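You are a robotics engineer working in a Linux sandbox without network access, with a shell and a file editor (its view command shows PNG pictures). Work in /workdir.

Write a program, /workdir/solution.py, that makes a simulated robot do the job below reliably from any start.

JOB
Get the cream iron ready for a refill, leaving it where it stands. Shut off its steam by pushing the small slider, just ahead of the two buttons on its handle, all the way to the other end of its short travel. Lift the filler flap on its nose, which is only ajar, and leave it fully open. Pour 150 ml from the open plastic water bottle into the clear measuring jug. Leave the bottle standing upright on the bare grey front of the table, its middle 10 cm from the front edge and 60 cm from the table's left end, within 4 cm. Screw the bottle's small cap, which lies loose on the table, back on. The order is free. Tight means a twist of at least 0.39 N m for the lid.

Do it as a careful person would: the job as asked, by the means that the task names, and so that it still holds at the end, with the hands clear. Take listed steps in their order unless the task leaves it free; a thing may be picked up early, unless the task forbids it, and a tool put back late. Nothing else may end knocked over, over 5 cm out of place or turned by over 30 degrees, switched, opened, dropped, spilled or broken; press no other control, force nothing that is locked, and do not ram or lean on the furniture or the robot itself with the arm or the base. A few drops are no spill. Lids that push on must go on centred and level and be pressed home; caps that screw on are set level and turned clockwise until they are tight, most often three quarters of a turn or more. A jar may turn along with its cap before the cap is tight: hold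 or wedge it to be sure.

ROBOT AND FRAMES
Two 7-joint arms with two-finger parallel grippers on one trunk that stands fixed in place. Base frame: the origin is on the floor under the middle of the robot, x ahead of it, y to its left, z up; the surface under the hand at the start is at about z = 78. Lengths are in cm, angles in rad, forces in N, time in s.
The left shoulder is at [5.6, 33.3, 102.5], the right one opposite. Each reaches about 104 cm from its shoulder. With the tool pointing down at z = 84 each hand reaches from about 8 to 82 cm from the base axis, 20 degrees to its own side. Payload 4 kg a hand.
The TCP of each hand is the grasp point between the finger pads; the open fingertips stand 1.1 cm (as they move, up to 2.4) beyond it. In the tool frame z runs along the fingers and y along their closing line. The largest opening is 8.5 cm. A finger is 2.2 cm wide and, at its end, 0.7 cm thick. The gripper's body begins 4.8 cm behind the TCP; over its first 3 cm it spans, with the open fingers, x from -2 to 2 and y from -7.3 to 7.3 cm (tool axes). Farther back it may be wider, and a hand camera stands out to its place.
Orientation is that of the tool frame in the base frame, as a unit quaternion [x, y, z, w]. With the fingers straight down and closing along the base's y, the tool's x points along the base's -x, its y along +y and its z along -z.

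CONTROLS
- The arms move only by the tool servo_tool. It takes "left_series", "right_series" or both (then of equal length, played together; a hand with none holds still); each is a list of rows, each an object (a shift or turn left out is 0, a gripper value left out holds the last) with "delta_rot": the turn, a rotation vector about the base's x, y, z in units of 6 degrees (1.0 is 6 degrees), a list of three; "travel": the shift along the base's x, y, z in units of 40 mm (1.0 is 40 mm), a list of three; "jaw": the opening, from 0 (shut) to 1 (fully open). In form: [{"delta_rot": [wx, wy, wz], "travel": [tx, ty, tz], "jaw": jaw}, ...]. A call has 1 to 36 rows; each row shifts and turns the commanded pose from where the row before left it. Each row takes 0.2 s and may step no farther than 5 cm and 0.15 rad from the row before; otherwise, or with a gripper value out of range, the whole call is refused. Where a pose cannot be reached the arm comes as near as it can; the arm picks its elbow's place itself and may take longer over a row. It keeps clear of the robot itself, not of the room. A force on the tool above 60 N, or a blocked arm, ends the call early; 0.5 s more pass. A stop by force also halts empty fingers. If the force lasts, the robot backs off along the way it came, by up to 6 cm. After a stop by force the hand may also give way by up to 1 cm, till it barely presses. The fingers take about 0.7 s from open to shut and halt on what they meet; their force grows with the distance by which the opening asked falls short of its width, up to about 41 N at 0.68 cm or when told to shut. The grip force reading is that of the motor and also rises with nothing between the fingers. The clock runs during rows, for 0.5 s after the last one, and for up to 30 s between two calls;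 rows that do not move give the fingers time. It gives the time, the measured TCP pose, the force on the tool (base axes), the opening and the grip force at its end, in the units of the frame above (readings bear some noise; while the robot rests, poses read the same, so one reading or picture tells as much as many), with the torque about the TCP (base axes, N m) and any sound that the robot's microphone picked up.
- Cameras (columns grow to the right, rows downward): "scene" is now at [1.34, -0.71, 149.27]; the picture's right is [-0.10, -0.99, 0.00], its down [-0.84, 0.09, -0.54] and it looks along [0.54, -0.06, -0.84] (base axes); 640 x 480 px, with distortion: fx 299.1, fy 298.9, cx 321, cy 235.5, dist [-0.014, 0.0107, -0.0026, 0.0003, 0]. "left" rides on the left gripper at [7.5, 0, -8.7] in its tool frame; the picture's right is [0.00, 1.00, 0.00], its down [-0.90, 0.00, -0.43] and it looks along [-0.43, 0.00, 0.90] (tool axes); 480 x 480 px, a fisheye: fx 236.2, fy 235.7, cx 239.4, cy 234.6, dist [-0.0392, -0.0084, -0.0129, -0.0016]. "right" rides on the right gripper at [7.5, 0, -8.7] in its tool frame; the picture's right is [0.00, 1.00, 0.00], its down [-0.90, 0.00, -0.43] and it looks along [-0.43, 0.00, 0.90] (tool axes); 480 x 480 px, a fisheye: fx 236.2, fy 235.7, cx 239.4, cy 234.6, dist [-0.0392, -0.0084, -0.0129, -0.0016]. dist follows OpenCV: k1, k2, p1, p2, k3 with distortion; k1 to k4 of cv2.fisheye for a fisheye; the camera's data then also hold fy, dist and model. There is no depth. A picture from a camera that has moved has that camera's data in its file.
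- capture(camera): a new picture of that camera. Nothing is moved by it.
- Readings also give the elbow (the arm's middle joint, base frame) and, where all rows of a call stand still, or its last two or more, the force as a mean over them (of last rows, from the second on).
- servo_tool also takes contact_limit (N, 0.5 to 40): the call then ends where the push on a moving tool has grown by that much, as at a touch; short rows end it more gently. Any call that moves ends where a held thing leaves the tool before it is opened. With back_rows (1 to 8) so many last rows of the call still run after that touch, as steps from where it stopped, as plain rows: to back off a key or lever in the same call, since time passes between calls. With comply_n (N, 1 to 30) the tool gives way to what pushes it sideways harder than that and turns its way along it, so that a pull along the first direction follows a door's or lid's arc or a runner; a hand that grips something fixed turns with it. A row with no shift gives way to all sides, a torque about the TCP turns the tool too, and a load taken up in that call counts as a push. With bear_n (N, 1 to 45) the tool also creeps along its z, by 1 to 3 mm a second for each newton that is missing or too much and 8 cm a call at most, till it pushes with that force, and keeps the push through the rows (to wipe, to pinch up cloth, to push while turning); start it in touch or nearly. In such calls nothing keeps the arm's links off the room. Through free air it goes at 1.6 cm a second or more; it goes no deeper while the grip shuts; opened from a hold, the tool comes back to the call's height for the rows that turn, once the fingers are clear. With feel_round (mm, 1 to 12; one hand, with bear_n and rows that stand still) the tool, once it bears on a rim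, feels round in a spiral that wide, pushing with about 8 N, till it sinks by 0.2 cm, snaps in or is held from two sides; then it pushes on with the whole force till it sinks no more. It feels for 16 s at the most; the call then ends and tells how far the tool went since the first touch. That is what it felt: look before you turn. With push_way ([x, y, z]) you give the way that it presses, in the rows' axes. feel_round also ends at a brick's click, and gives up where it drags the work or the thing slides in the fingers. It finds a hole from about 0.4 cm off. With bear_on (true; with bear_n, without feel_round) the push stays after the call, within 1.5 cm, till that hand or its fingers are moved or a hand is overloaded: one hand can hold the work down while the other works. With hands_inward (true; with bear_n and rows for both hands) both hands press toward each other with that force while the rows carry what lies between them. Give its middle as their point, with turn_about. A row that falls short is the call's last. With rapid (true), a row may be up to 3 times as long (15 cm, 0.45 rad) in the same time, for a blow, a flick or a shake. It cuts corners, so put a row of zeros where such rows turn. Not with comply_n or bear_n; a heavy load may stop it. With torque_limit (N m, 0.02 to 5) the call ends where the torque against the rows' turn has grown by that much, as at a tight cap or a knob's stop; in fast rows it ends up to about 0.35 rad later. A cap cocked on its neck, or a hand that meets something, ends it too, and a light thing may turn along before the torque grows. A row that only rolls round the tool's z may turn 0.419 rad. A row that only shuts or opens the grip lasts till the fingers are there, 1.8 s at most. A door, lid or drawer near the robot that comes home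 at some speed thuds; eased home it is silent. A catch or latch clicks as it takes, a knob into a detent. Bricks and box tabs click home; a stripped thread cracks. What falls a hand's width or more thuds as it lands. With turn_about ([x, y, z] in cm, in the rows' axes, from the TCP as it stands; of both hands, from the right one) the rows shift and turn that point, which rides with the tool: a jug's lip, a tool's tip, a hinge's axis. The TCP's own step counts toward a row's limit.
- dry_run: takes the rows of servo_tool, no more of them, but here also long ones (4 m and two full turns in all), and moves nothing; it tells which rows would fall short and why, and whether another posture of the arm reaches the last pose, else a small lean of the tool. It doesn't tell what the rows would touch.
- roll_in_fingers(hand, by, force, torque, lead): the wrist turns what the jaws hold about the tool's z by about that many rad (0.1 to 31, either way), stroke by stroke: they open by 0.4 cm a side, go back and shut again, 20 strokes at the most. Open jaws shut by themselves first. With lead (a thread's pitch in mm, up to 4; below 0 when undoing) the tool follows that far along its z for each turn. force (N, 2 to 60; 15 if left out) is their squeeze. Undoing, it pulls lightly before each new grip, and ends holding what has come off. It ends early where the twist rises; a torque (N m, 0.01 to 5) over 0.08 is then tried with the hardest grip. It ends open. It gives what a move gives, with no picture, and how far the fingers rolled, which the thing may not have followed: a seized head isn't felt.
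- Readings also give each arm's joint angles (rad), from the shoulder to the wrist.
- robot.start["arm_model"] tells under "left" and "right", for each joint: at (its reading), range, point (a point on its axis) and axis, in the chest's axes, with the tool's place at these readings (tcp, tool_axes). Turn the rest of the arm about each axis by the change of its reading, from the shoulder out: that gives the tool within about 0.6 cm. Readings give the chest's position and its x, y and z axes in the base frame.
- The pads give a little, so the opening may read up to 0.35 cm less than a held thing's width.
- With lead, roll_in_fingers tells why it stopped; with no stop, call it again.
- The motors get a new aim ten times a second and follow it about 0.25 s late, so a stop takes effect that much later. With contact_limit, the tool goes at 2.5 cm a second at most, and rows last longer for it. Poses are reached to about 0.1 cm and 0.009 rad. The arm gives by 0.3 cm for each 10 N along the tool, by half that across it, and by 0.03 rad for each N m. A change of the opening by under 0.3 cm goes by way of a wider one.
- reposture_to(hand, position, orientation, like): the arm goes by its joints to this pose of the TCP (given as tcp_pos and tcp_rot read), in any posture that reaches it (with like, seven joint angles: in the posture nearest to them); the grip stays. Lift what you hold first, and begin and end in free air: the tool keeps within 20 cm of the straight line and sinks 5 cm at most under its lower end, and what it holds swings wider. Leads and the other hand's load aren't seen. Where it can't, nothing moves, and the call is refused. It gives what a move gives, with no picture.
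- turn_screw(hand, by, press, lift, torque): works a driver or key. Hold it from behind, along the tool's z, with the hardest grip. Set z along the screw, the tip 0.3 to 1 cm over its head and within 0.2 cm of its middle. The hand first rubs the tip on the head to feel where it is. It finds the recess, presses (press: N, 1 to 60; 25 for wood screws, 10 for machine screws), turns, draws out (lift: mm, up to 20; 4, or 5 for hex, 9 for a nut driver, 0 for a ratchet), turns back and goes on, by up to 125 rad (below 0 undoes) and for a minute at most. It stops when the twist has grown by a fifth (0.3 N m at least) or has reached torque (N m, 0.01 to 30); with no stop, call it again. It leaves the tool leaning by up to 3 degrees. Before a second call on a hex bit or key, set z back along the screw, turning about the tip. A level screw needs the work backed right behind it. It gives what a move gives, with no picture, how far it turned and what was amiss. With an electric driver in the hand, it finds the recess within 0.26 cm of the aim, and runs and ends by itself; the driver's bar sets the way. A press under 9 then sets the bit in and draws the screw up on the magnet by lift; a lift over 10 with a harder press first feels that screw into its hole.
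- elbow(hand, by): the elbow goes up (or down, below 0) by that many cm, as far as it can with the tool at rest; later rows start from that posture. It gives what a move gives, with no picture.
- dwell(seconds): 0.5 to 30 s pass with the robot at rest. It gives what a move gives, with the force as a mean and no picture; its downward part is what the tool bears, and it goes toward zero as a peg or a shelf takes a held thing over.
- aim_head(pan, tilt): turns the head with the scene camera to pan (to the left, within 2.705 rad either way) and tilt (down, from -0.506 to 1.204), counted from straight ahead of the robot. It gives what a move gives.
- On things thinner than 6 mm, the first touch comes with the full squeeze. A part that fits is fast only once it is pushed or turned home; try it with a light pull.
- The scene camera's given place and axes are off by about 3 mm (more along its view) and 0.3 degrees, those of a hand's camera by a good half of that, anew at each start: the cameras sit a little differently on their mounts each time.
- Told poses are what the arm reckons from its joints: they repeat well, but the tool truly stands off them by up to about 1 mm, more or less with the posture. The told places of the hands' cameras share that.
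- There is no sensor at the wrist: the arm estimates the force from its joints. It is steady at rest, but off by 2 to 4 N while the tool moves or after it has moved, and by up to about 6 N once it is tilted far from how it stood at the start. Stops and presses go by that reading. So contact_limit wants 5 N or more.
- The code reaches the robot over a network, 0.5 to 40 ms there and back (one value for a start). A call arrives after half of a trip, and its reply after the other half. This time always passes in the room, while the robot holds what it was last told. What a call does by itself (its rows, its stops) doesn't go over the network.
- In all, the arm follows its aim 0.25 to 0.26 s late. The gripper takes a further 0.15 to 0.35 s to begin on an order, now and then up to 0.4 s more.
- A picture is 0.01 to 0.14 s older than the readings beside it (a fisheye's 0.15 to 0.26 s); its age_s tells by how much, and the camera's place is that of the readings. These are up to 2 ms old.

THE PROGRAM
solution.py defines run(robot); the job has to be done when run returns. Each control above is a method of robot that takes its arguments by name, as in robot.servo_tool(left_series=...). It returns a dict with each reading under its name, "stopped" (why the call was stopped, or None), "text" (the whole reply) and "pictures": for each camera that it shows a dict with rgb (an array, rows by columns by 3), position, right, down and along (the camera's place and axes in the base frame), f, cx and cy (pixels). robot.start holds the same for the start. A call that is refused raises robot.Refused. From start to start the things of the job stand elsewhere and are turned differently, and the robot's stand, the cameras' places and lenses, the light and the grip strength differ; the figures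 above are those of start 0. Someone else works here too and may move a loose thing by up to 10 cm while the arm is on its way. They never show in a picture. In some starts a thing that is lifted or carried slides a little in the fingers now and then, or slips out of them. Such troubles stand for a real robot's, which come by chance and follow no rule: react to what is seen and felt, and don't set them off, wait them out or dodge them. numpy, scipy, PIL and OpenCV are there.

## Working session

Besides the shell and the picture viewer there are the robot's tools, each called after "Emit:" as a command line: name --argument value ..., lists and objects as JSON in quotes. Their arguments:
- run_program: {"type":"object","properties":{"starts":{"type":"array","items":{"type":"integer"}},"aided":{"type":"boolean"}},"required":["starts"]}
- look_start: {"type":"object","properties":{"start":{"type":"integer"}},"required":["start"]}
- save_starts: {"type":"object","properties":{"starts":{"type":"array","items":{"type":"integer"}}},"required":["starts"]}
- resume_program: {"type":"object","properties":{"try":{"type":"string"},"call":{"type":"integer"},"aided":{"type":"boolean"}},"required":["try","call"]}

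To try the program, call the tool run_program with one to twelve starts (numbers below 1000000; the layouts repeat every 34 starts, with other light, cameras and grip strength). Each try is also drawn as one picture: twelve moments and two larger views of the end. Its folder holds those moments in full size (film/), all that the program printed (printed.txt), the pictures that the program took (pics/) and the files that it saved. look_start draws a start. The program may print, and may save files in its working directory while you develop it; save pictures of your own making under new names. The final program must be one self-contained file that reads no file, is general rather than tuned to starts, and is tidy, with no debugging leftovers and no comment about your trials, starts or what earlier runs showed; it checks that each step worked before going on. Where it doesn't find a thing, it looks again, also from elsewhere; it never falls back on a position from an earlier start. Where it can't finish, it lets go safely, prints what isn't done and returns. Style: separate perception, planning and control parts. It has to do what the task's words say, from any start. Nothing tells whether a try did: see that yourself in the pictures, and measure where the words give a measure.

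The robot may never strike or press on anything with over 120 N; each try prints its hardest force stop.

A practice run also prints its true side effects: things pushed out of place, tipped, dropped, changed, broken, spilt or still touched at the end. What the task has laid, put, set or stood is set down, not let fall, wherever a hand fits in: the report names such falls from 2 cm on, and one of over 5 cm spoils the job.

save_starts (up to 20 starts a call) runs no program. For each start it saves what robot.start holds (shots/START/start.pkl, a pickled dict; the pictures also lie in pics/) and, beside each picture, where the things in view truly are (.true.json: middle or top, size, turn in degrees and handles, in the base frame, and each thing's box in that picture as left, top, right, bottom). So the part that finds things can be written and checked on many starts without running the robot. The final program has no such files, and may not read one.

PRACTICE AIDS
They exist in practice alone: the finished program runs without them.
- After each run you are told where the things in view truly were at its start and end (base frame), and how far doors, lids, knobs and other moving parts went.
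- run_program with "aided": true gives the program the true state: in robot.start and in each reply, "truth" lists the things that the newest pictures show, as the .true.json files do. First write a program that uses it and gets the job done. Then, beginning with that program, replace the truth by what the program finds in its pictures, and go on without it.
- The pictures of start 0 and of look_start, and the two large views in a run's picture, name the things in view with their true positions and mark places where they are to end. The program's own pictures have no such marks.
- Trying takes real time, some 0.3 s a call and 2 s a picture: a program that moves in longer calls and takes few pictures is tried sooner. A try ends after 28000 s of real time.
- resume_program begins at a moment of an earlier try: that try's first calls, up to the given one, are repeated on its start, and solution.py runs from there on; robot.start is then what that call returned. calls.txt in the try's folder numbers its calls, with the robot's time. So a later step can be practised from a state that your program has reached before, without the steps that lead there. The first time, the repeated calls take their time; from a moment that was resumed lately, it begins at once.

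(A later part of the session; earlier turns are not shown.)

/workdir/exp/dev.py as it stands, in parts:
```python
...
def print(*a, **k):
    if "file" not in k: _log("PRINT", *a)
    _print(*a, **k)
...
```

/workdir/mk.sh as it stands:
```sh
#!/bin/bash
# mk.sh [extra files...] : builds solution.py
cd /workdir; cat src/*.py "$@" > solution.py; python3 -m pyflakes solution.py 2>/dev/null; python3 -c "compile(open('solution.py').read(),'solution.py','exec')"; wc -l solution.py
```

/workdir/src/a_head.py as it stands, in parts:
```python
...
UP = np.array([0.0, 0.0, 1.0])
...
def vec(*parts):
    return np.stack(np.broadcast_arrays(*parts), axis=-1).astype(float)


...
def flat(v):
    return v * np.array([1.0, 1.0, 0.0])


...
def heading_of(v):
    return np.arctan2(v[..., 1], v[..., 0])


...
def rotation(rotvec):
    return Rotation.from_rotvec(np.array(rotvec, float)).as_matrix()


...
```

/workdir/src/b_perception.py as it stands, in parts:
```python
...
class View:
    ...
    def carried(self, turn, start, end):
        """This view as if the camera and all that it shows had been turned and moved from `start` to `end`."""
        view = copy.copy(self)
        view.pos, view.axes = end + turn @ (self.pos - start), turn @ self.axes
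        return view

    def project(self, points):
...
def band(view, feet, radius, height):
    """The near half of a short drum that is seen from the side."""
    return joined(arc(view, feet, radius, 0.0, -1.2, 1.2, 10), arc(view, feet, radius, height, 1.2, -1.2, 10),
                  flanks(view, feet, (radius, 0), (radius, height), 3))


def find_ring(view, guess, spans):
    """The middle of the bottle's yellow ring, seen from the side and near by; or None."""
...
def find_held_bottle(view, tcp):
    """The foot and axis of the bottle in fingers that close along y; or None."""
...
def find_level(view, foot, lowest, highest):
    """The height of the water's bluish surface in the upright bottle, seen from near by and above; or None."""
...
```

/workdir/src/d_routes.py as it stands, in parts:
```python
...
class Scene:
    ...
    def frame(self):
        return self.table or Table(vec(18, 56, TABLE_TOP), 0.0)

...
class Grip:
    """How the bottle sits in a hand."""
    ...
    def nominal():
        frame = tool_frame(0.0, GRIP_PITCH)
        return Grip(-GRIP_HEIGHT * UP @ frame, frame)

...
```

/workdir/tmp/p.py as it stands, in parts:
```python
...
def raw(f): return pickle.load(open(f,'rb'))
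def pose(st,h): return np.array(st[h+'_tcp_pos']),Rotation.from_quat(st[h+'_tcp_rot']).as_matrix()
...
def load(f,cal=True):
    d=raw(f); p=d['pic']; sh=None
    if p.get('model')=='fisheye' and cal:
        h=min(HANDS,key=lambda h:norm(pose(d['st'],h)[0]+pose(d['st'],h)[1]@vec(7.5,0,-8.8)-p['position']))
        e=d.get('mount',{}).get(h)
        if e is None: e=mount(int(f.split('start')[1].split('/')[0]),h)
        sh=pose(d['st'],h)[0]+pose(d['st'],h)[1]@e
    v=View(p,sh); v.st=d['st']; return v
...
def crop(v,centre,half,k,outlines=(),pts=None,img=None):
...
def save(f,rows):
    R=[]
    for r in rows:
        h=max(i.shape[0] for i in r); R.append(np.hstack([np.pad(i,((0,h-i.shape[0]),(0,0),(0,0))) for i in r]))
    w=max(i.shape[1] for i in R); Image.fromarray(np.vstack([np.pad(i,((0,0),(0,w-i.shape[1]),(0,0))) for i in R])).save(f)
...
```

```bash
cd /workdir
for s in 0 3 5 7; do tail -1 runs/010_start$s/log.txt; done; grep -v "  leg " runs/010_start0/log.txt | cut -c1-220 | head -150
```

```text
[ 668.3  1879] END
[ 722.5  1781] END
[ 525.8  1484] END
[ 531.8  1443] END
[   2.1     5] p000_scene survey B([48.9, 26.8, 88.6], 0, '') J([35.6, -22.8, 85.2], 0, -120.0) C([34.0, 22.0, 78.6], 0, '') filler flap=20.0
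[   2.1     6]    find_mount [ 7.6  -0.05 -8.89] score 0.17/0.09 
[   2.1     6] p001_left survey
[   2.1     7]    find_mount [ 7.87  0.05 -9.56] score 0.16/0.09 
[   2.1     7] p002_right survey
[   2.1     7] PLAN left ['park_stage'] 500 0.1s (1, {'heading': -0.1})
[   5.4    12] repost l 0 [ 36.26  32.95 115.82] w 8.51 F [-0.1 -1.1  1.1] q [-1.2  0.1 -1.2  1.5  0.   1.7  1.6] 
[   8.5    15] repost l 0 [ 37.95  42.   122.04] w 8.51 F [-1.4  0.  -0.6] q [-1.4 -0.2 -0.7  1.5 -0.4  1.6  0.8] 
[   8.5    15] PLAN right ['park_stage'] 500 0.1s (1, {'heading': 0.1})
[  15.0    24] repost r 0 [ 38.   -42.01 121.97] w 8.51 F [-2.2  0.7 -0.6] q [-0.6 -0.2 -0.1  1.5 -0.2  1.5  0.6] 
[  16.0    27] p003_scene vantages<survey
[  16.0    29] p004_left vantages<survey steam slider=0.8
[  16.0    30] p005_right vantages<survey
[  16.0    31]    find_bottle [48.94 26.74 78.  ] score 0.69/0.5 
[  16.0    31]    find_jug [ 36.31 -21.2   78.  ] score 0.70/0.42 
[  16.0    31]    find_handle -1.890 score 0.39/0.3 
[  16.0    32]    find_cap [33.94 22.05 78.  ] score 0.77/0.45 
[  16.0    32]    find_iron Iron([74.52  1.42 91.5 ],28.6) score 0.78/0.35 
[  16.0    37] PLAN left ['fetch_stage', 'pour_stage', 'stand_stage'] 500 3.1s (66, {'heading': -0.97, 'turn': -1.06, 'bend': 2.85, 'way': 1.21, 'goal_turn': 0.3, 'goal_bend': 3.66, 'goal_x': 0.92, 'goal_y': 0.44})
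[  16.0    45] PLAN right ['fetch_stage', 'pour_stage', 'stand_stage'] 500 4.0s None
[  27.3    57] repost l 0 [ 43.28  49.64 113.18] w 8.51 F [-2.3  0.6  1.3] q [-1.3 -0.  -0.9  1.7  0.1  1.1  0.4] 
[  30.5    62] repost l 0 [ 58.26  60.94 122.34] w 8.51 F [-1.8 -0.7  2.6] q [-1.2  0.1 -0.8  1.8  0.7  0.3 -0. ] 
[  33.6    67] repost l 0 [ 64.99  43.86 123.54] w 8.51 F [-2.2  0.3  0.7] q [-1.   0.2 -0.5  1.9  1.3 -0.6 -0.4] 
[  37.3    73] repost l 0 [ 41.64  37.37 109.97] w 8.51 F [ 0.2 -0.5 -0.5] q [-1.1  0.4 -0.1  2.1  2.  -1.6 -0.5] 
[  38.3    75] p006_left grasp_bottle<take_bottle<pour_water
[  38.3    75]    find_bottle [49.   26.92 78.  ] score 0.78/0.5 
[  41.3    79] servo_ l 12 [42.9  35.97 90.05] w 8.51 F [ 0.2 -1.2  2.1] q [-1.   1.  -0.1  2.2  2.  -1.4 -0. ] 
[  42.3    83] p007_left grasp_bottle<take_bottle<pour_water
[  42.3    83]    find_bottle [41.13 38.99 78.  ] score 0.74/0.5 
[  42.3    83] PRINT While pouring the water: the bottle is not where it was.
[  42.3    83] PLAN left ['withdraw_stage'] 500 0.6s (3, {'back': 3.64, 'x': 0.43, 'y': 0.02, 'height': 109.68})
[  44.6    86] servo_ l 5 [40.81 38.93 90.58] w 8.51 F [-0.3 -0.4  0.1] q [-1.1  1.  -0.   2.1  2.  -1.4 -0. ] 
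[  49.1    92] servo_ l 20 [ 41.38  38.97 109.62] w 8.51 F [ 0.3 -0.2  0.7] q [-1.1  0.5 -0.   2.1  2.  -1.7 -0.5] 
[  49.1    92] PLAN left ['park_stage'] 500 0.1s (1, {'heading': -0.09})
[  51.5    96] repost l 0 [ 35.24  25.39 110.61] w 8.51 F [ 1.  -0.8  1.3] q [-1.1  0.2 -0.5  2.1  2.3 -1.6 -0.9] 
[  55.1   100] repost l 0 [ 40.85  45.84 122.92] w 8.51 F [-1.6  0.2  1.1] q [-1.6 -0.1 -0.7  1.5  2.5 -1.5 -1.9] 
[  56.9   103] repost l 0 [ 37.96  41.97 121.93] w 8.51 F [-0.7  0.   0.1] q [-1.5 -0.2 -0.7  1.5  2.7 -1.6 -2.3] 
[  58.9   107] p008_scene vantages<survey
[  58.9   108] p009_left vantages<survey
[  58.9   109] p010_right vantages<survey
[  58.9   110]    find_bottle [49.19 26.99 78.  ] score 0.70/0.5 
[  58.9   110]    find_jug [ 36.38 -21.2   78.  ] score 0.70/0.42 
[  58.9   110]    find_handle -1.860 score 0.37/0.3 
[  58.9   110]    find_cap [34.16 22.21 78.  ] score 0.78/0.45 
[  58.9   111]    find_iron Iron([74.77  1.67 91.5 ],28.6) score 0.77/0.35 
[  58.9   113] PLAN left ['fetch_stage', 'pour_stage', 'stand_stage'] 500 2.7s (66, {'heading': -0.91, 'turn': -1.15, 'bend': 2.8, 'way': 1.23, 'goal_turn': 0.15, 'goal_bend': -0.41, 'goal_x': 0.63, 'goal_y': -0.31})
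[  58.9   118] PLAN right ['fetch_stage', 'pour_stage', 'stand_stage'] 500 4.1s None
[  70.5   129] repost l 0 [ 37.57  38.28 114.77] w 8.51 F [-1.  -1.2  0.1] q [-1.2  0.1 -0.3  1.9  2.3 -1.6 -1.4] 
[  73.8   134] repost l 0 [ 41.19  37.1  109.98] w 8.51 F [-1.6 -1.2  1.6] q [-1.   0.4  0.1  2.2  2.  -1.7 -0.5] 
[  74.8   136] p011_left grasp_bottle<take_bottle<pour_water
[  74.8   136]    find_bottle [48.94 26.86 78.  ] score 0.80/0.5 
[  77.8   140] servo_ l 12 [42.19 35.49 90.04] w 8.51 F [ 0.5 -0.4  2.6] q [-1.   1.   0.   2.3  1.9 -1.4  0.1] 
[  78.8   143] p012_left grasp_bottle<take_bottle<pour_water
[  78.8   144]    find_bottle [40.06 38.17 78.  ] score 0.75/0.5 
[  78.8   144] PRINT While pouring the water: the bottle is not where it was.
[  78.8   144] PLAN left ['withdraw_stage'] 500 0.7s (2, {'back': 5.07, 'x': 0.9, 'y': 0.17, 'height': 110.0})
[  81.3   148] servo_ l 6 [39.11 39.43 90.69] w 8.51 F [ 0.7 -1.4  2.1] q [-1.1  1.   0.1  2.2  2.  -1.5  0.1] 
[  85.8   154] servo_ l 20 [ 40.1   39.55 109.98] w 8.51 F [-1.3 -0.7  0. ] q [-1.   0.4  0.1  2.2  2.  -1.7 -0.5] 
[  85.8   154] PLAN left ['park_stage'] 500 0.1s (1, {'heading': -0.1})
[  88.2   158] repost l 0 [ 31.41  34.69 116.21] w 8.51 F [ 0.6 -1.4 -0.1] q [-1.1  0.2 -0.   1.9  2.3 -1.9 -0.9] 
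[  91.4   162] repost l 0 [ 36.16  43.86 116.98] w 8.51 F [ 0.4 -1.6  0.8] q [-1.2  0.2 -0.3  1.6  2.5 -1.8 -1.8] 
[  93.7   166] repost l 0 [ 38.    41.98 122.04] w 8.51 F [-1.5 -0.2  1.4] q [-1.5 -0.2 -0.7  1.5  2.7 -1.6 -2.3] 
[  95.7   170] p013_scene vantages<survey
[  95.7   171] p014_left vantages<survey
[  95.7   172] p015_right vantages<survey
[  95.7   173]    find_bottle [49.25 26.99 78.  ] score 0.70/0.5 
[  95.7   173]    find_jug [ 36.38 -21.2   78.  ] score 0.69/0.42 
[  95.7   173]    find_handle -2.280 score 0.32/0.3 
[  95.7   173]    find_cap [34.13 22.24 78.  ] score 0.78/0.45 
[  95.7   173]    find_iron Iron([75.02  1.67 91.5 ],28.6) score 0.77/0.35 
[  95.7   176] PLAN left ['fetch_stage', 'pour_stage', 'stand_stage'] 500 2.6s (71, {'heading': -1.02, 'turn': -0.85, 'bend': 9.05, 'way': 0.94, 'goal_turn': 0.09, 'goal_bend': -1.41, 'goal_x': 0.15, 'goal_y': 0.45})
[  95.7   180] PLAN right ['fetch_stage', 'pour_stage', 'stand_stage'] 500 3.9s None
[ 105.4   190] repost l 0 [ 36.41  35.1  118.73] w 8.51 F [-1.2 -0.4  0.4] q [-1.4 -0.2 -0.6  1.7  2.5 -1.7 -2.2] 
[ 108.8   195] repost l 0 [ 44.35  36.06 120.07] w 8.51 F [ 0.8 -0.5  0.4] q [-1.3  0.  -0.5  1.8  2.1 -1.5 -1.3] 
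[ 111.6   198] repost l 0 [ 42.47  37.93 109.98] w 8.51 F [-2.3 -1.3  1.6] q [-1.   0.5 -0.   2.1  2.  -1.7 -0.6] 
[ 112.6   201] p016_left grasp_bottle<take_bottle<pour_water
[ 112.6   201]    find_bottle [49.06 26.8  78.  ] score 0.78/0.5 
[ 115.6   206] servo_ l 12 [43.28 36.03 89.99] w 8.51 F [-0.1 -1.1  1.8] q [-1.   1.  -0.   2.1  2.  -1.4 -0. ] 
[ 116.6   208] p017_left grasp_bottle<take_bottle<pour_water
[ 116.6   209]    find_bottle [48.75 26.92 78.  ] score 0.79/0.5 
[ 119.6   213] servo_ l 12 [48.78 26.92 88.51] w 8.51 F [ 1.6 -1.3 -0.2] q [-0.8  1.  -0.2  2.2  1.7 -1.3  0.1] 
[ 120.6   216] p018_left grasp_bottle<take_bottle<pour_water
[ 120.6   216]    find_ring [48.9  26.64 97.88] score 0.71/0.4 
[ 122.3   219] servo_ l 1 [48.72 26.98 88.55] w 6.0 F [ 0.8 -1.3  1.8] q [-0.8  1.  -0.2  2.2  1.7 -1.3  0.1] 
[ 123.3   223] p019_left held_bottle<_held2<check_grip<grasp_bottle B([49.0, 26.8, 88.6], 0, '')
[ 123.3   223]    find_ring [ 0.93  0.   19.86] score 0.71/0.4 
[ 123.3   223]    grip foot [ -0.45   0.04 -10.65] lean 3.61
[ 125.1   227] servo_ l 6 [48.46 27.52 91.08] w 6.0 F [-0.4 -1.3 -3.2] q [-0.8  1.  -0.2  2.2  1.7 -1.3  0. ] 
[ 126.1   231] p020_left held_bottle<_held2<check_grip<take_bottle B([48.7, 27.3, 91.2], 3, '')
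[ 126.1   231]    find_ring [ 0.89  0.01 19.86] score 0.72/0.4 
[ 126.1   231]    grip foot [ -0.5    0.04 -10.63] lean 3.85
[ 127.1   233] servo_ l 2 [48.35 27.55 91.18] w 6.0 F [-0.1 -1.5 -2.5] q [-0.8  1.  -0.2  2.2  1.7 -1.3  0. ] 
[ 128.6   238] p021_left held_bottle<_held2<check_grip<measure_water B([48.6, 27.3, 91.3], 4, '')
[ 128.6   238]    find_ring [ 0.85  0.   19.87] score 0.72/0.4 
[ 128.6   238]    grip foot [ -0.32   0.03 -10.63] lean 3.1
[ 128.6   238]    find_level 13.860 score 1.35/0.55 
[ 129.7   240] servo_ l 2 [48.37 27.4  91.15] w 6.0 F [-0.7 -1.3 -3. ] q [-0.8  1.  -0.2  2.2  1.7 -1.3  0. ] 
[ 131.2   244] p022_left held_bottle<_held2<check_grip<measure_water B([48.6, 27.2, 91.3], 3, '')
[ 131.2   244]    find_ring [ 0.87  0.01 19.85] score 0.72/0.4 
[ 131.2   244]    grip foot [ -0.38   0.04 -10.64] lean 3.31
[ 131.2   244]    find_level 13.840 score 1.36/0.55 
[ 131.2   244] VOLUME 395.0
[ 131.2   246] p023_scene jug_moved<approach_jug<pour_water
[ 131.2   247] p024_left jug_moved<approach_jug<pour_water
[ 131.2   248] p025_right jug_moved<approach_jug<pour_water
[ 131.2   248]    find_jug [ 36.38 -21.2   78.  ] score 0.69/0.42 
[ 131.2   252] PLAN left ['pour_stage', 'stand_stage'] 500 3.4s (58, {'turn': -1.15, 'bend': 3.73, 'way': 1.26, 'goal_turn': 0.24, 'goal_bend': 3.04, 'goal_x': 0.16, 'goal_y': 0.28})
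[ 138.3   266] servo_ l 14 [41.76  6.63 91.11] w 6.0 F [ 2.5 -1.6 -3.5] q [-0.4  1.  -0.3  2.1  1.8 -1.2 -0.1] 
[ 139.3   270] p026_left held_bottle<_held2<check_grip<carry B([41.8, 6.4, 91.2], 3, '')
[ 139.3   270]    find_ring [ 0.87  0.01 19.86] score 0.74/0.4 
[ 139.3   270]    grip foot [ -0.35   0.04 -10.64] lean 3.19
[ 139.3   271] p027_scene jug_moved<approach_jug<pour_water
[ 139.3   272] p028_left jug_moved<approach_jug<pour_water
[ 139.3   274] p029_right jug_moved<approach_jug<pour_water
[ 139.3   274]    find_jug [ 36.38 -21.26  78.  ] score 0.70/0.42 
[ 143.0   282] servo_ l 14 [ 28.5  -10.74  91.11] w 5.96 F [ 2.7 -1.8 -4. ] q [ 0.1  1.1 -0.5  1.8  2.  -1.2 -0.4] 
[ 144.0   285] p030_left held_bottle<_held2<check_grip<carry B([28.4, -10.9, 91.1], 3, '')
[ 144.0   285]    find_ring [ 0.7   0.01 19.71] score 0.73/0.4 
[ 144.0   285]    grip foot [ -0.19   0.03 -10.79] lean 2.03
[ 144.0   286] p031_scene jug_moved<approach_jug<pour_water
[ 144.0   287] p032_left jug_moved<approach_jug<pour_water
[ 144.0   288] p033_right jug_moved<approach_jug<pour_water
[ 144.0   289]    find_jug [ 36.31 -21.14  78.  ] score 0.63/0.42 
[ 144.0   290] p034_scene jug_moved<pour_water
[ 144.0   291] p035_left jug_moved<pour_water
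[ 144.0   292] p036_right jug_moved<pour_water
[ 144.0   292]    find_jug [ 36.31 -21.14  78.  ] score 0.64/0.42 
[ 144.0   292] TIP 84.56 keeps 245.0 way 1.26
[ 149.2   308] servo_ l 20 [ 29.46 -12.    95.76] w 6.0 F [ 1.2 -1.8 -4.3] q [ 0.4  0.9 -0.2  1.5  2.2 -1.4 -1.9] 
[ 150.2   315] p037_left held_bottle<_held2<check_grip<tip_bottle B([29.2, -12.0, 95.8], 67, '')
[ 150.2   315]    find_ring [ 0.59  0.   19.71] score 0.65/0.4 
[ 150.2   315]    grip foot [ -0.11   0.02 -10.78] lean 1.74
[ 151.2   321] servo_ l 2 [ 29.51 -11.95  95.72] w 6.0 F [ 2.1 -1.9 -3.5] q [ 0.4  0.9 -0.2  1.5  2.2 -1.5 -1.9] 
[ 155.1   363] servo_ l 16 [ 29.33 -11.62  96.86] w 6.0 F [ 2.1 -2.2 -3.9] q [ 0.5  0.9 -0.2  1.4  2.2 -1.6 -2.3] 
[ 161.3   451] servo_ l 6 [ 29.56 -11.9   95.79] w 6.0 F [ 0.6 -1.9 -2.9] q [ 0.4  0.9 -0.2  1.5  2.2 -1.5 -1.9] 
[ 167.3   464] servo_ l 20 [ 28.28 -10.91  91.05] w 5.96 F [ 2.9 -2.  -2.2] q [ 0.1  1.1 -0.4  1.9  2.  -1.2 -0.4] 
[ 168.2   467] servo_ l 2 [ 28.29 -10.91  91.33] w 5.96 F [ 3.  -2.  -2.5] q [ 0.1  1.1 -0.4  1.9  2.  -1.2 -0.4] 
[ 169.7   472] p038_left held_bottle<_held2<check_grip<measure_water B([28.2, -11.1, 91.3], 1, '')
[ 169.7   472]    find_ring [ 0.74  0.   19.73] score 0.73/0.4 
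[ 169.7   472]    grip foot [ -0.24   0.02 -10.77] lean 2.26
[ 169.7   472]    find_level 10.240 score 1.62/0.55 
[ 170.8   474] servo_ l 2 [ 28.46 -10.84  91.24] w 5.96 F [ 2.4 -2.8 -3.2] q [ 0.1  1.1 -0.4  1.9  2.  -1.2 -0.4] 
[ 172.3   478] p039_left held_bottle<_held2<check_grip<measure_water B([28.4, -11.0, 91.2], 2, '')
[ 172.3   479]    find_ring [ 0.73  0.01 19.73] score 0.74/0.4 
[ 172.3   479]    grip foot [ -0.2    0.02 -10.78] lean 2.15
[ 172.3   479]    find_level 10.180 score 1.64/0.55 
[ 172.3   479] VOLUME 289.6
[ 172.3   480] p040_scene jug_moved<pour_water
[ 172.3   482] p041_left jug_moved<pour_water
[ 172.3   484] p042_right jug_moved<pour_water
```

```bash
cd /workdir && cat > tmp/a1.py <<'EOF'
exec(open('/workdir/tmp/p.py').read())
rows=[]
for n in('p018_left','p019_left','p020_left','p039_left'):
    v=load(f'runs/010_start0/{n}.pkl'); p,R=pose(v.st,'left')
    T={t['name']:t for t in v.st['truth']}; print(n,p,np.degrees(np.arcsin(-R[2,2])),T['water bottle'])
    w=v.carried(Grip.nominal().frame@R.T,p,10.5*UP); r=find_ring(w,19.95*UP,[3,.5,2.5]); print(r,w.project(r))
    rows.append([np.clip(v.rgb,0,255).astype(np.uint8),crop(w,19.95*UP,70,480/140,[band(w,r-0.195*UP,1.57,0.39)])])
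save('tmp/a.png',[rows[0]+rows[1],rows[2]+rows[3]])
EOF
python3 tmp/a1.py
```

```text
p018_left [48.76 26.97 88.51] 7.989426012075622 {'name': 'water bottle', 'centre': [48.9, 26.8, 88.6], 'size': [6.4, 6.4, 21.3], 'yaw': -151.0, 'tilt': 0, 'foot_top_z': [78.0, 99.3]}
[ 0.32 -0.06 19.87] [243.51  82.23]
p019_left [48.72 26.98 88.55] 7.736137532643664 {'name': 'water bottle', 'centre': [49.0, 26.8, 88.6], 'size': [6.4, 6.4, 21.3], 'yaw': -150.0, 'tilt': 0, 'foot_top_z': [78.0, 99.3]}
[ 0.93  0.   19.86] [240.86  83.16]
p020_left [48.46 27.52 91.06] 4.598838500991886 {'name': 'water bottle', 'centre': [48.7, 27.3, 91.2], 'size': [6.4, 6.4, 21.3], 'yaw': -150.0, 'tilt': 3, 'foot_top_z': [80.4, 102.0]}
[ 0.89  0.01 19.86] [240.44  83.23]
p039_left [ 28.45 -10.85  91.25] 5.69430532713986 {'name': 'water bottle', 'centre': [28.4, -11.0, 91.2], 'size': [6.4, 6.4, 21.3], 'yaw': 140.0, 'tilt': 2, 'foot_top_z': [80.5, 102.0]}
[ 0.73  0.01 19.73] [240.89  86.67]
```

View /workdir/tmp/a.png

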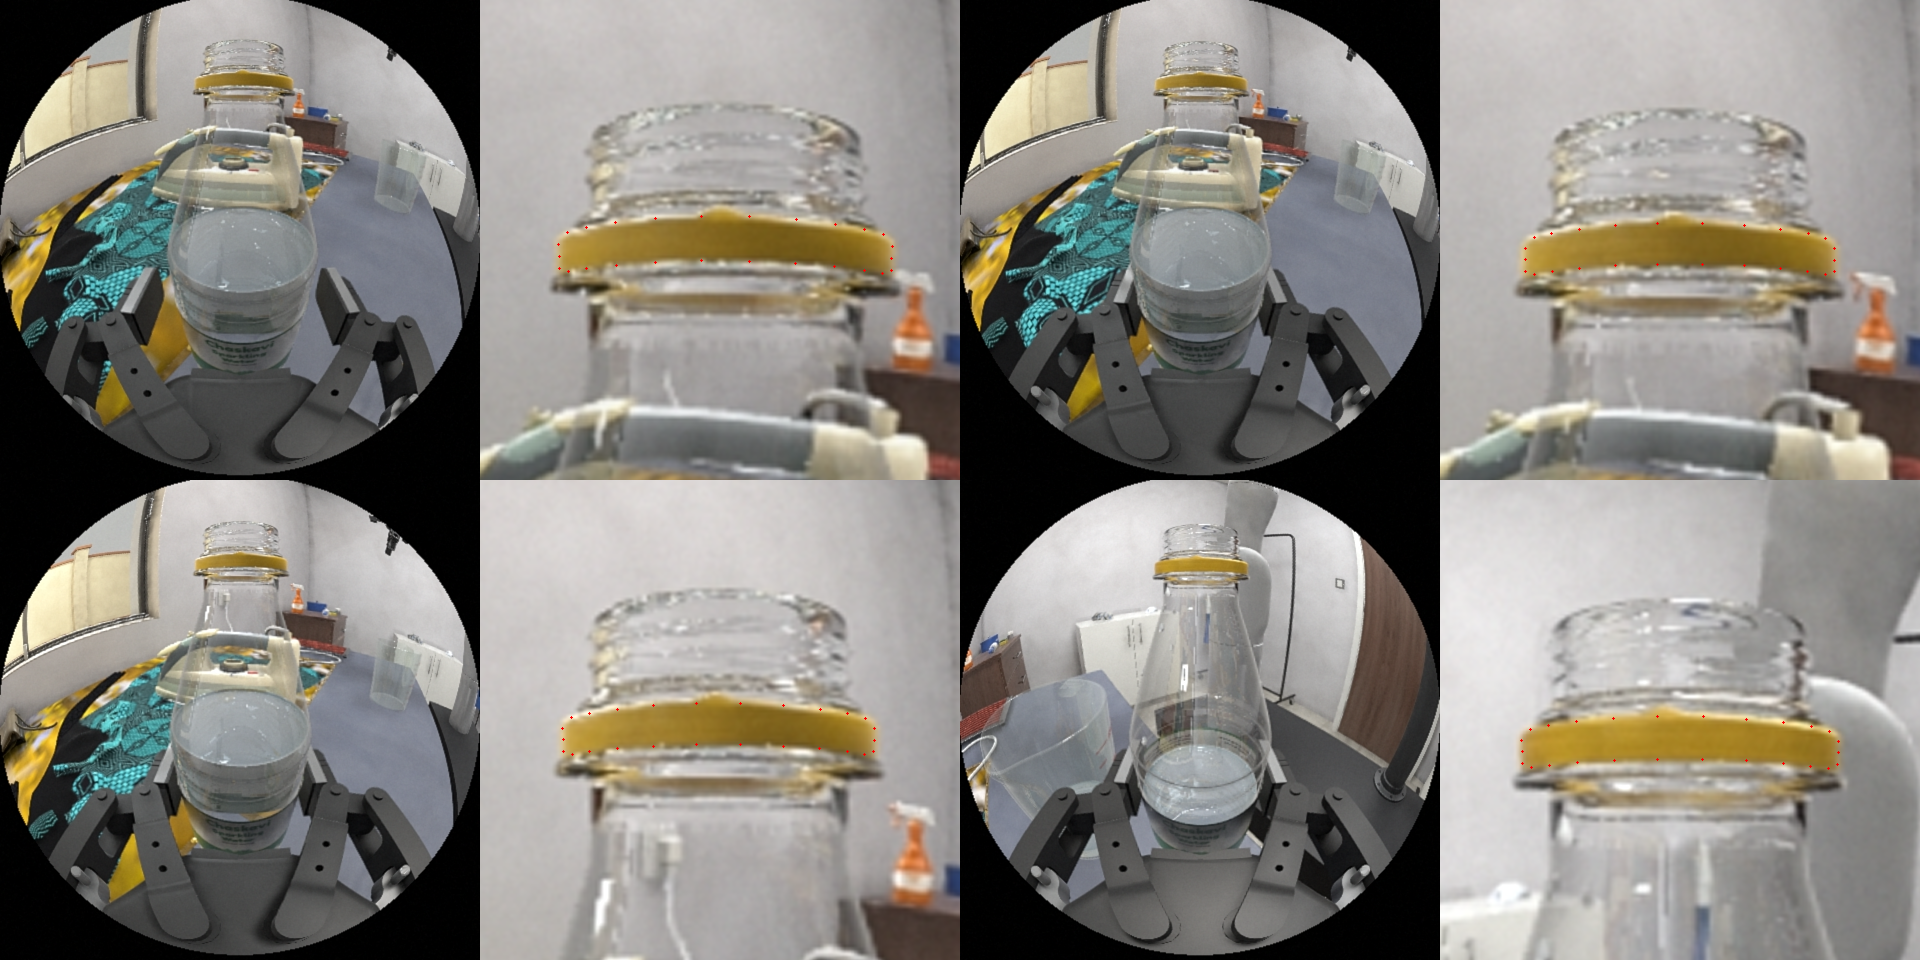

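```bash
cd /workdir && cat > tmp/a1.py <<'EOF'
exec(open('/workdir/tmp/p.py').read())
def stretched(v,S):
    w=copy.copy(v); w.pos=v.pos/S; w.axes=S[:,None]*v.axes; return w
import re
for run in('010_start0','010_start3','010_start5','010_start7'):
    fs=[f for f in sorted(glob.glob(f'runs/{run}/p*.pkl'))]; k=0; prev=None
    for f in fs:
        d=raw(f)
        if 'held_bottle' in d['chain'] and 'grasp_bottle' in d['chain']:
            for g in(prev,f):
                h=g.split('_')[-1][:-4]; v=load(g); p,R=pose(v.st,h); T={t['name']:t for t in v.st['truth']}['water bottle']
                hd=heading_of(R[:,2]); turn=rotation(-hd*UP); c=turn@(np.array(T['centre'])-p)
                w=v.carried(turn,flat(p)+78*UP,np.zeros(3)); out=[]
                for S in ([vec(1,1,1)] if g==prev else [vec(1,0.94,1),vec(1.06,0.94,1),vec(1,0.92,1)]):
                    u=stretched(w,S); foot,ax=find_held_bottle(u,10.5*UP); u=stretched(w.carried(rotation(vec(0,-ax[0],0)),foot*S,np.zeros(3)),S)
                    out.append(f'mid {((foot+10.65*ax)*S)[:2]} z {foot[2]:.2f} lean {np.degrees(ax[0]):.1f} lv {find_level(u,np.zeros(3),5,17) or 0:.2f}')
                print(g[5:],v.st[h+'_grip_width'],v.st[h+'_gripper_force'],c[:2],T['tilt'],*out,sep=' | ')
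        prev=f
EOF
python3 tmp/a1.py; for s in 0 3 5 7; do echo == $s; grep -E "TIP|VOLUME|PRINT|find_level" runs/010_start$s/log.txt | cut -c1-120; done
```

```text
010_start0/p018_left.pkl | 8.51 | 0.1 | [0.22 0.03] | 0 | mid [ 0.22 -0.04] z -0.08 lean 0.5 lv 13.84
010_start0/p019_left.pkl | 6.0 | 39.9 | [0.3  0.14] | 0 | mid [0.25 0.03] z -0.10 lean 0.8 lv 13.86 | mid [0.44 0.03] z -0.08 lean -0.0 lv 13.80 | mid [0.26 0.03] z -0.10 lean -0.1 lv 13.88
010_start0/p085_left.pkl | 8.49 | 0.1 | [0.4  0.09] | 0 | mid [ 0.32 -0.07] z -0.05 lean 0.7 lv 8.86
010_start0/p086_left.pkl | 5.96 | 40.0 | [0.41 0.13] | 0 | mid [0.38 0.02] z -0.06 lean 1.2 lv 8.92 | mid [0.6  0.01] z -0.04 lean -0.2 lv 8.48 | mid [0.4  0.02] z -0.05 lean 0.2 lv 8.86
010_start0/p097_left.pkl | 8.51 | 0.0 | [ 0.33 -0.18] | 0 | mid [ 0.31 -0.14] z -0.03 lean 0.5 lv 8.88
010_start0/p098_left.pkl | 6.0 | 40.0 | [0.4  0.01] | 1 | mid [0.39 0.07] z -0.02 lean 0.6 lv 8.88 | mid [0.58 0.07] z 0.00 lean -0.1 lv 8.54 | mid [0.4  0.07] z -0.00 lean -0.1 lv 8.86
010_start0/p111_left.pkl | 8.51 | 0.2 | [ 0.14 -0.2 ] | 0 | mid [ 0.17 -0.12] z -0.06 lean 0.5 lv 8.86
010_start0/p112_left.pkl | 5.84 | 40.8 | [0.23 0.04] | 0 | mid [0.2  0.03] z -0.05 lean 1.3 lv 8.96 | mid [0.42 0.03] z -0.03 lean 0.3 lv 8.56 | mid [0.23 0.03] z -0.04 lean 0.3 lv 8.88
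010_start3/p008_left.pkl | 8.53 | 0.1 | [ 0.17 -0.08] | 0 | mid [ 0.06 -0.13] z 0.09 lean 0.6 lv 13.86
010_start3/p009_left.pkl | 5.88 | 29.1 | [0.18 0.02] | 0 | mid [ 0.12 -0.02] z 0.09 lean 0.2 lv 13.88 | mid [ 0.31 -0.02] z 0.11 lean -0.6 lv 13.80 | mid [ 0.13 -0.03] z 0.10 lean -0.5 lv 13.90
010_start3/p056_left.pkl | 8.53 | 0.0 | [ 0.03 -0.04] | 0 | mid [-0.1  -0.09] z 0.10 lean 0.5 lv 8.74
010_start3/p057_left.pkl | 6.03 | 28.4 | [ 0.06 -0.02] | 0 | mid [-0.03 -0.03] z 0.10 lean 0.2 lv 8.70 | mid [ 0.2  -0.03] z 0.11 lean -1.2 lv 8.24 | mid [ 0.02 -0.04] z 0.10 lean -1.3 lv 8.58
010_start5/p008_left.pkl | 8.51 | 0.1 | [0.08 0.01] | 0 | mid [-0.03  0.01] z 0.12 lean 0.3 lv 13.86
010_start5/p009_left.pkl | 6.05 | 32.0 | [0.1  0.01] | 0 | mid [0. 0.] z 0.12 lean -0.0 lv 13.90 | mid [0.23 0.  ] z 0.13 lean -1.6 lv 13.84 | mid [0.02 0.  ] z 0.11 lean -0.9 lv 13.92
010_start5/p020_right.pkl | 8.51 | 0.1 | [-0.3   0.01] | 0 | mid [-0.48 -0.04] z 0.11 lean 1.0 lv 13.90
010_start5/p021_right.pkl | 6.05 | 31.2 | [-0.32  0.06] | 0 | mid [-0.5   0.02] z 0.11 lean 0.5 lv 13.94 | mid [-0.32  0.02] z 0.13 lean -0.2 lv 13.88 | mid [-0.49  0.02] z 0.11 lean -0.3 lv 13.98
010_start5/p071_right.pkl | 8.51 | 0.0 | [-0.22 -0.05] | 0 | mid [-0.38 -0.09] z 0.13 lean 1.2 lv 8.94
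010_start5/p072_right.pkl | 6.05 | 31.0 | [-0.2  -0.03] | 0 | mid [-0.34  0.06] z 0.15 lean 1.9 lv 9.02 | mid [-0.11  0.07] z 0.17 lean 0.3 lv 8.56 | mid [-0.34  0.05] z 0.15 lean 1.6 lv 9.04
010_start7/p008_right.pkl | 8.52 | 0.1 | [-0.07 -0.1 ] | 0 | mid [-0.29 -0.12] z 0.14 lean 2.3 lv 13.96
010_start7/p009_right.pkl | 6.0 | 33.6 | [-0.01  0.03] | 0 | mid [-0.2  -0.01] z 0.10 lean 0.9 lv 13.92 | mid [-0.02 -0.02] z 0.11 lean 0.3 lv 13.88 | mid [-0.19 -0.02] z 0.10 lean 0.1 lv 13.96
010_start7/p053_left.pkl | 8.52 | 0.1 | [-0.19  0.17] | 0 | mid [-0.21  0.03] z 0.20 lean -0.2 lv 8.52
010_start7/p054_left.pkl | 6.0 | 33.9 | [-0.17  0.16] | 0 | mid [-0.16 -0.04] z 0.20 lean -0.3 lv 8.50 | mid [ 0.02 -0.03] z 0.22 lean -1.5 lv 8.06 | mid [-0.16 -0.04] z 0.20 lean -1.3 lv 8.44
== 0
[  42.3    83] PRINT While pouring the water: the bottle is not where it was.
[  78.8   144] PRINT While pouring the water: the bottle is not where it was.
[ 128.6   238]    find_level 13.860 score 1.35/0.55 
[ 131.2   244]    find_level 13.840 score 1.36/0.55 
[ 131.2   244] VOLUME 395.0
[ 144.0   292] TIP 84.56 keeps 245.0 way 1.26
[ 169.7   472]    find_level 10.240 score 1.62/0.55 
[ 172.3   479]    find_level 10.180 score 1.64/0.55 
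[ 172.3   479] VOLUME 289.6
[ 172.3   484] TIP 85.95 keeps 213.7 way 1.26
[ 197.0   606]    find_level 9.120 score 1.55/0.55 
[ 199.6   613]    find_level 9.080 score 1.54/0.55 
[ 199.6   613] VOLUME 257.2
[ 199.6   618] TIP 85.92 keeps 214.6 way 1.26
[ 224.3   742]    find_level 9.040 score 1.50/0.55 
[ 226.9   749]    find_level 9.020 score 1.52/0.55 
[ 226.9   749] VOLUME 255.1
[ 226.9   754] TIP 85.83 keeps 216.6 way 1.26
[ 251.9   872]    find_level 8.940 score 1.51/0.55 
[ 254.4   877]    find_level 8.920 score 1.53/0.55 
[ 254.4   877] VOLUME 252.2
[ 254.4   882] TIP 85.67 keeps 220.1 way 1.26
[ 279.2   953]    find_level 8.980 score 1.53/0.55 
[ 281.7   960]    find_level 8.900 score 1.54/0.55 
[ 281.7   960] VOLUME 252.5
[ 281.7   964] TIP 85.57 keeps 222.3 way 1.26
[ 306.5  1041]    find_level 8.880 score 1.60/0.55 
[ 309.0  1047]    find_level 8.920 score 1.60/0.55 
[ 309.0  1047] VOLUME 251.3
[ 309.0  1052] TIP 85.47 keeps 224.6 way 1.26
[ 334.0  1129]    find_level 8.880 score 1.73/0.55 
[ 336.7  1136]    find_level 9.020 score 1.69/0.55 
[ 338.4  1141]    find_level 8.940 score 1.70/0.55 
[ 338.4  1141] VOLUME 253.7
[ 338.4  1141] PRINT While pouring the water: too little water has run.
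[ 368.0  1193] PRINT While pouring the water: the left arm cannot change its posture (it found no way there; nothing mov
[ 415.1  1290] PRINT While standing the bottle in its place: the bottle is not where it was.
[ 668.3  1879] PRINT Not done: pouring the water
== 3
[  51.2   101]    find_level 13.860 score 1.37/0.55 
[  52.9   106]    find_level 13.880 score 1.38/0.55 
[  52.9   106] VOLUME 395.5
[  62.9   148] TIP 84.53 keeps 245.5 way 1.32
[  87.8   331]    find_level 10.840 score 1.58/0.55 
[  90.6   338]    find_level 10.980 score 1.41/0.55 
[  92.3   345]    find_level 10.980 score 1.40/0.55 
[  92.3   345] VOLUME 312.1
[  92.3   350] TIP 86.61 keeps 198.9 way 1.32
[ 116.8   482]    find_level 8.720 score 1.45/0.55 
[ 118.5   487]    find_level 8.720 score 1.45/0.55 
[ 118.5   487] VOLUME 246.1
[ 118.5   487] PRINT Poured about 149 ml.
[ 176.9   616] PRINT While screwing the cap on: the cap does not sit level between the fingers.
[ 436.1  1195] PRINT While opening the filler flap: the flap is not seen open.
[ 527.5  1380] PRINT While opening the filler flap: the flap is not seen open.
[ 617.0  1544] PRINT While opening the filler flap: the flap is not seen open.
[ 703.6  1740] PRINT While opening the filler flap: the flap is not seen open.
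[ 722.5  1781] PRINT Not done: opening the filler flap
== 5
[  92.2   215] PRINT While pouring the water: no arm can bring the bottle over the jug.
[ 151.4   317]    find_level 13.880 score 1.48/0.55 
[ 153.1   322]    find_level 13.900 score 1.49/0.55 
[ 153.1   322] VOLUME 396.1
[ 165.7   366] TIP 84.51 keeps 246.1 way 1.28
[ 190.8   532]    find_level 10.360 score 1.59/0.55 
[ 192.5   537]    find_level 10.340 score 1.59/0.55 
[ 192.5   537] VOLUME 293.7
[ 192.5   542] TIP 86.0 keeps 212.7 way 1.28
[ 216.6   654]    find_level 9.060 score 1.59/0.55 
[ 218.2   660]    find_level 9.060 score 1.58/0.55 
[ 218.2   660] VOLUME 256.0
[ 218.2   665] TIP 85.86 keeps 215.7 way 1.28
[ 243.2   787]    find_level 8.940 score 1.59/0.55 
[ 244.9   792]    find_level 8.980 score 1.59/0.55 
[ 244.9   792] VOLUME 253.1
[ 244.9   798] TIP 85.68 keeps 219.9 way 1.28
[ 269.9   893]    find_level 8.860 score 1.57/0.55 
[ 271.6   897]    find_level 8.880 score 1.57/0.55 
[ 271.6   897] VOLUME 250.5
[ 271.6   897] PRINT Poured about 146 ml.
[ 397.6  1205] PRINT While screwing the cap on: the cap did not come tight (the grip shut on nothing).
[ 423.5  1264] PRINT While screwing the cap on: the arms cannot hold the bottle and reach its neck.
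[ 430.0  1283] PRINT While screwing the cap on: the arms cannot hold the bottle and reach its neck.
[ 436.6  1302] PRINT While screwing the cap on: the arms cannot hold the bottle and reach its neck.
[ 525.8  1484] PRINT Not done: screwing the cap on
== 7
[  49.4   102]    find_level 13.900 score 1.24/0.55 
[  52.1   109]    find_level 13.900 score 1.23/0.55 
[  52.1   109] VOLUME 396.3
[  65.7   158] TIP 84.5 keeps 246.3 way 1.37
[  91.0   331]    find_level 10.780 score 1.48/0.55 
[  93.6   339]    find_level 10.780 score 1.49/0.55 
[  93.6   339] VOLUME 306.3
[  93.6   345] TIP 86.37 keeps 204.4 way 1.37
[ 119.0   469]    find_level 9.120 score 1.42/0.55 
[ 120.7   474]    find_level 9.120 score 1.41/0.55 
[ 120.7   474] VOLUME 257.8
[ 120.7   480] TIP 86.17 keeps 208.9 way 1.37
[ 145.2   600]    find_level 8.640 score 1.49/0.55 
[ 146.9   605]    find_level 8.660 score 1.52/0.55 
[ 146.9   605] VOLUME 244.0
[ 146.9   605] PRINT Poured about 152 ml.
[ 376.6  1144] PRINT While opening the filler flap: the flap is not seen open.
[ 423.3  1228] PRINT While opening the filler flap: the flap is not seen open.
[ 467.5  1315] PRINT While opening the filler flap: the flap is not seen open.
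[ 513.5  1407] PRINT While opening the filler flap: the flap is not seen open.
[ 531.8  1443] PRINT Not done: opening the filler flap
```

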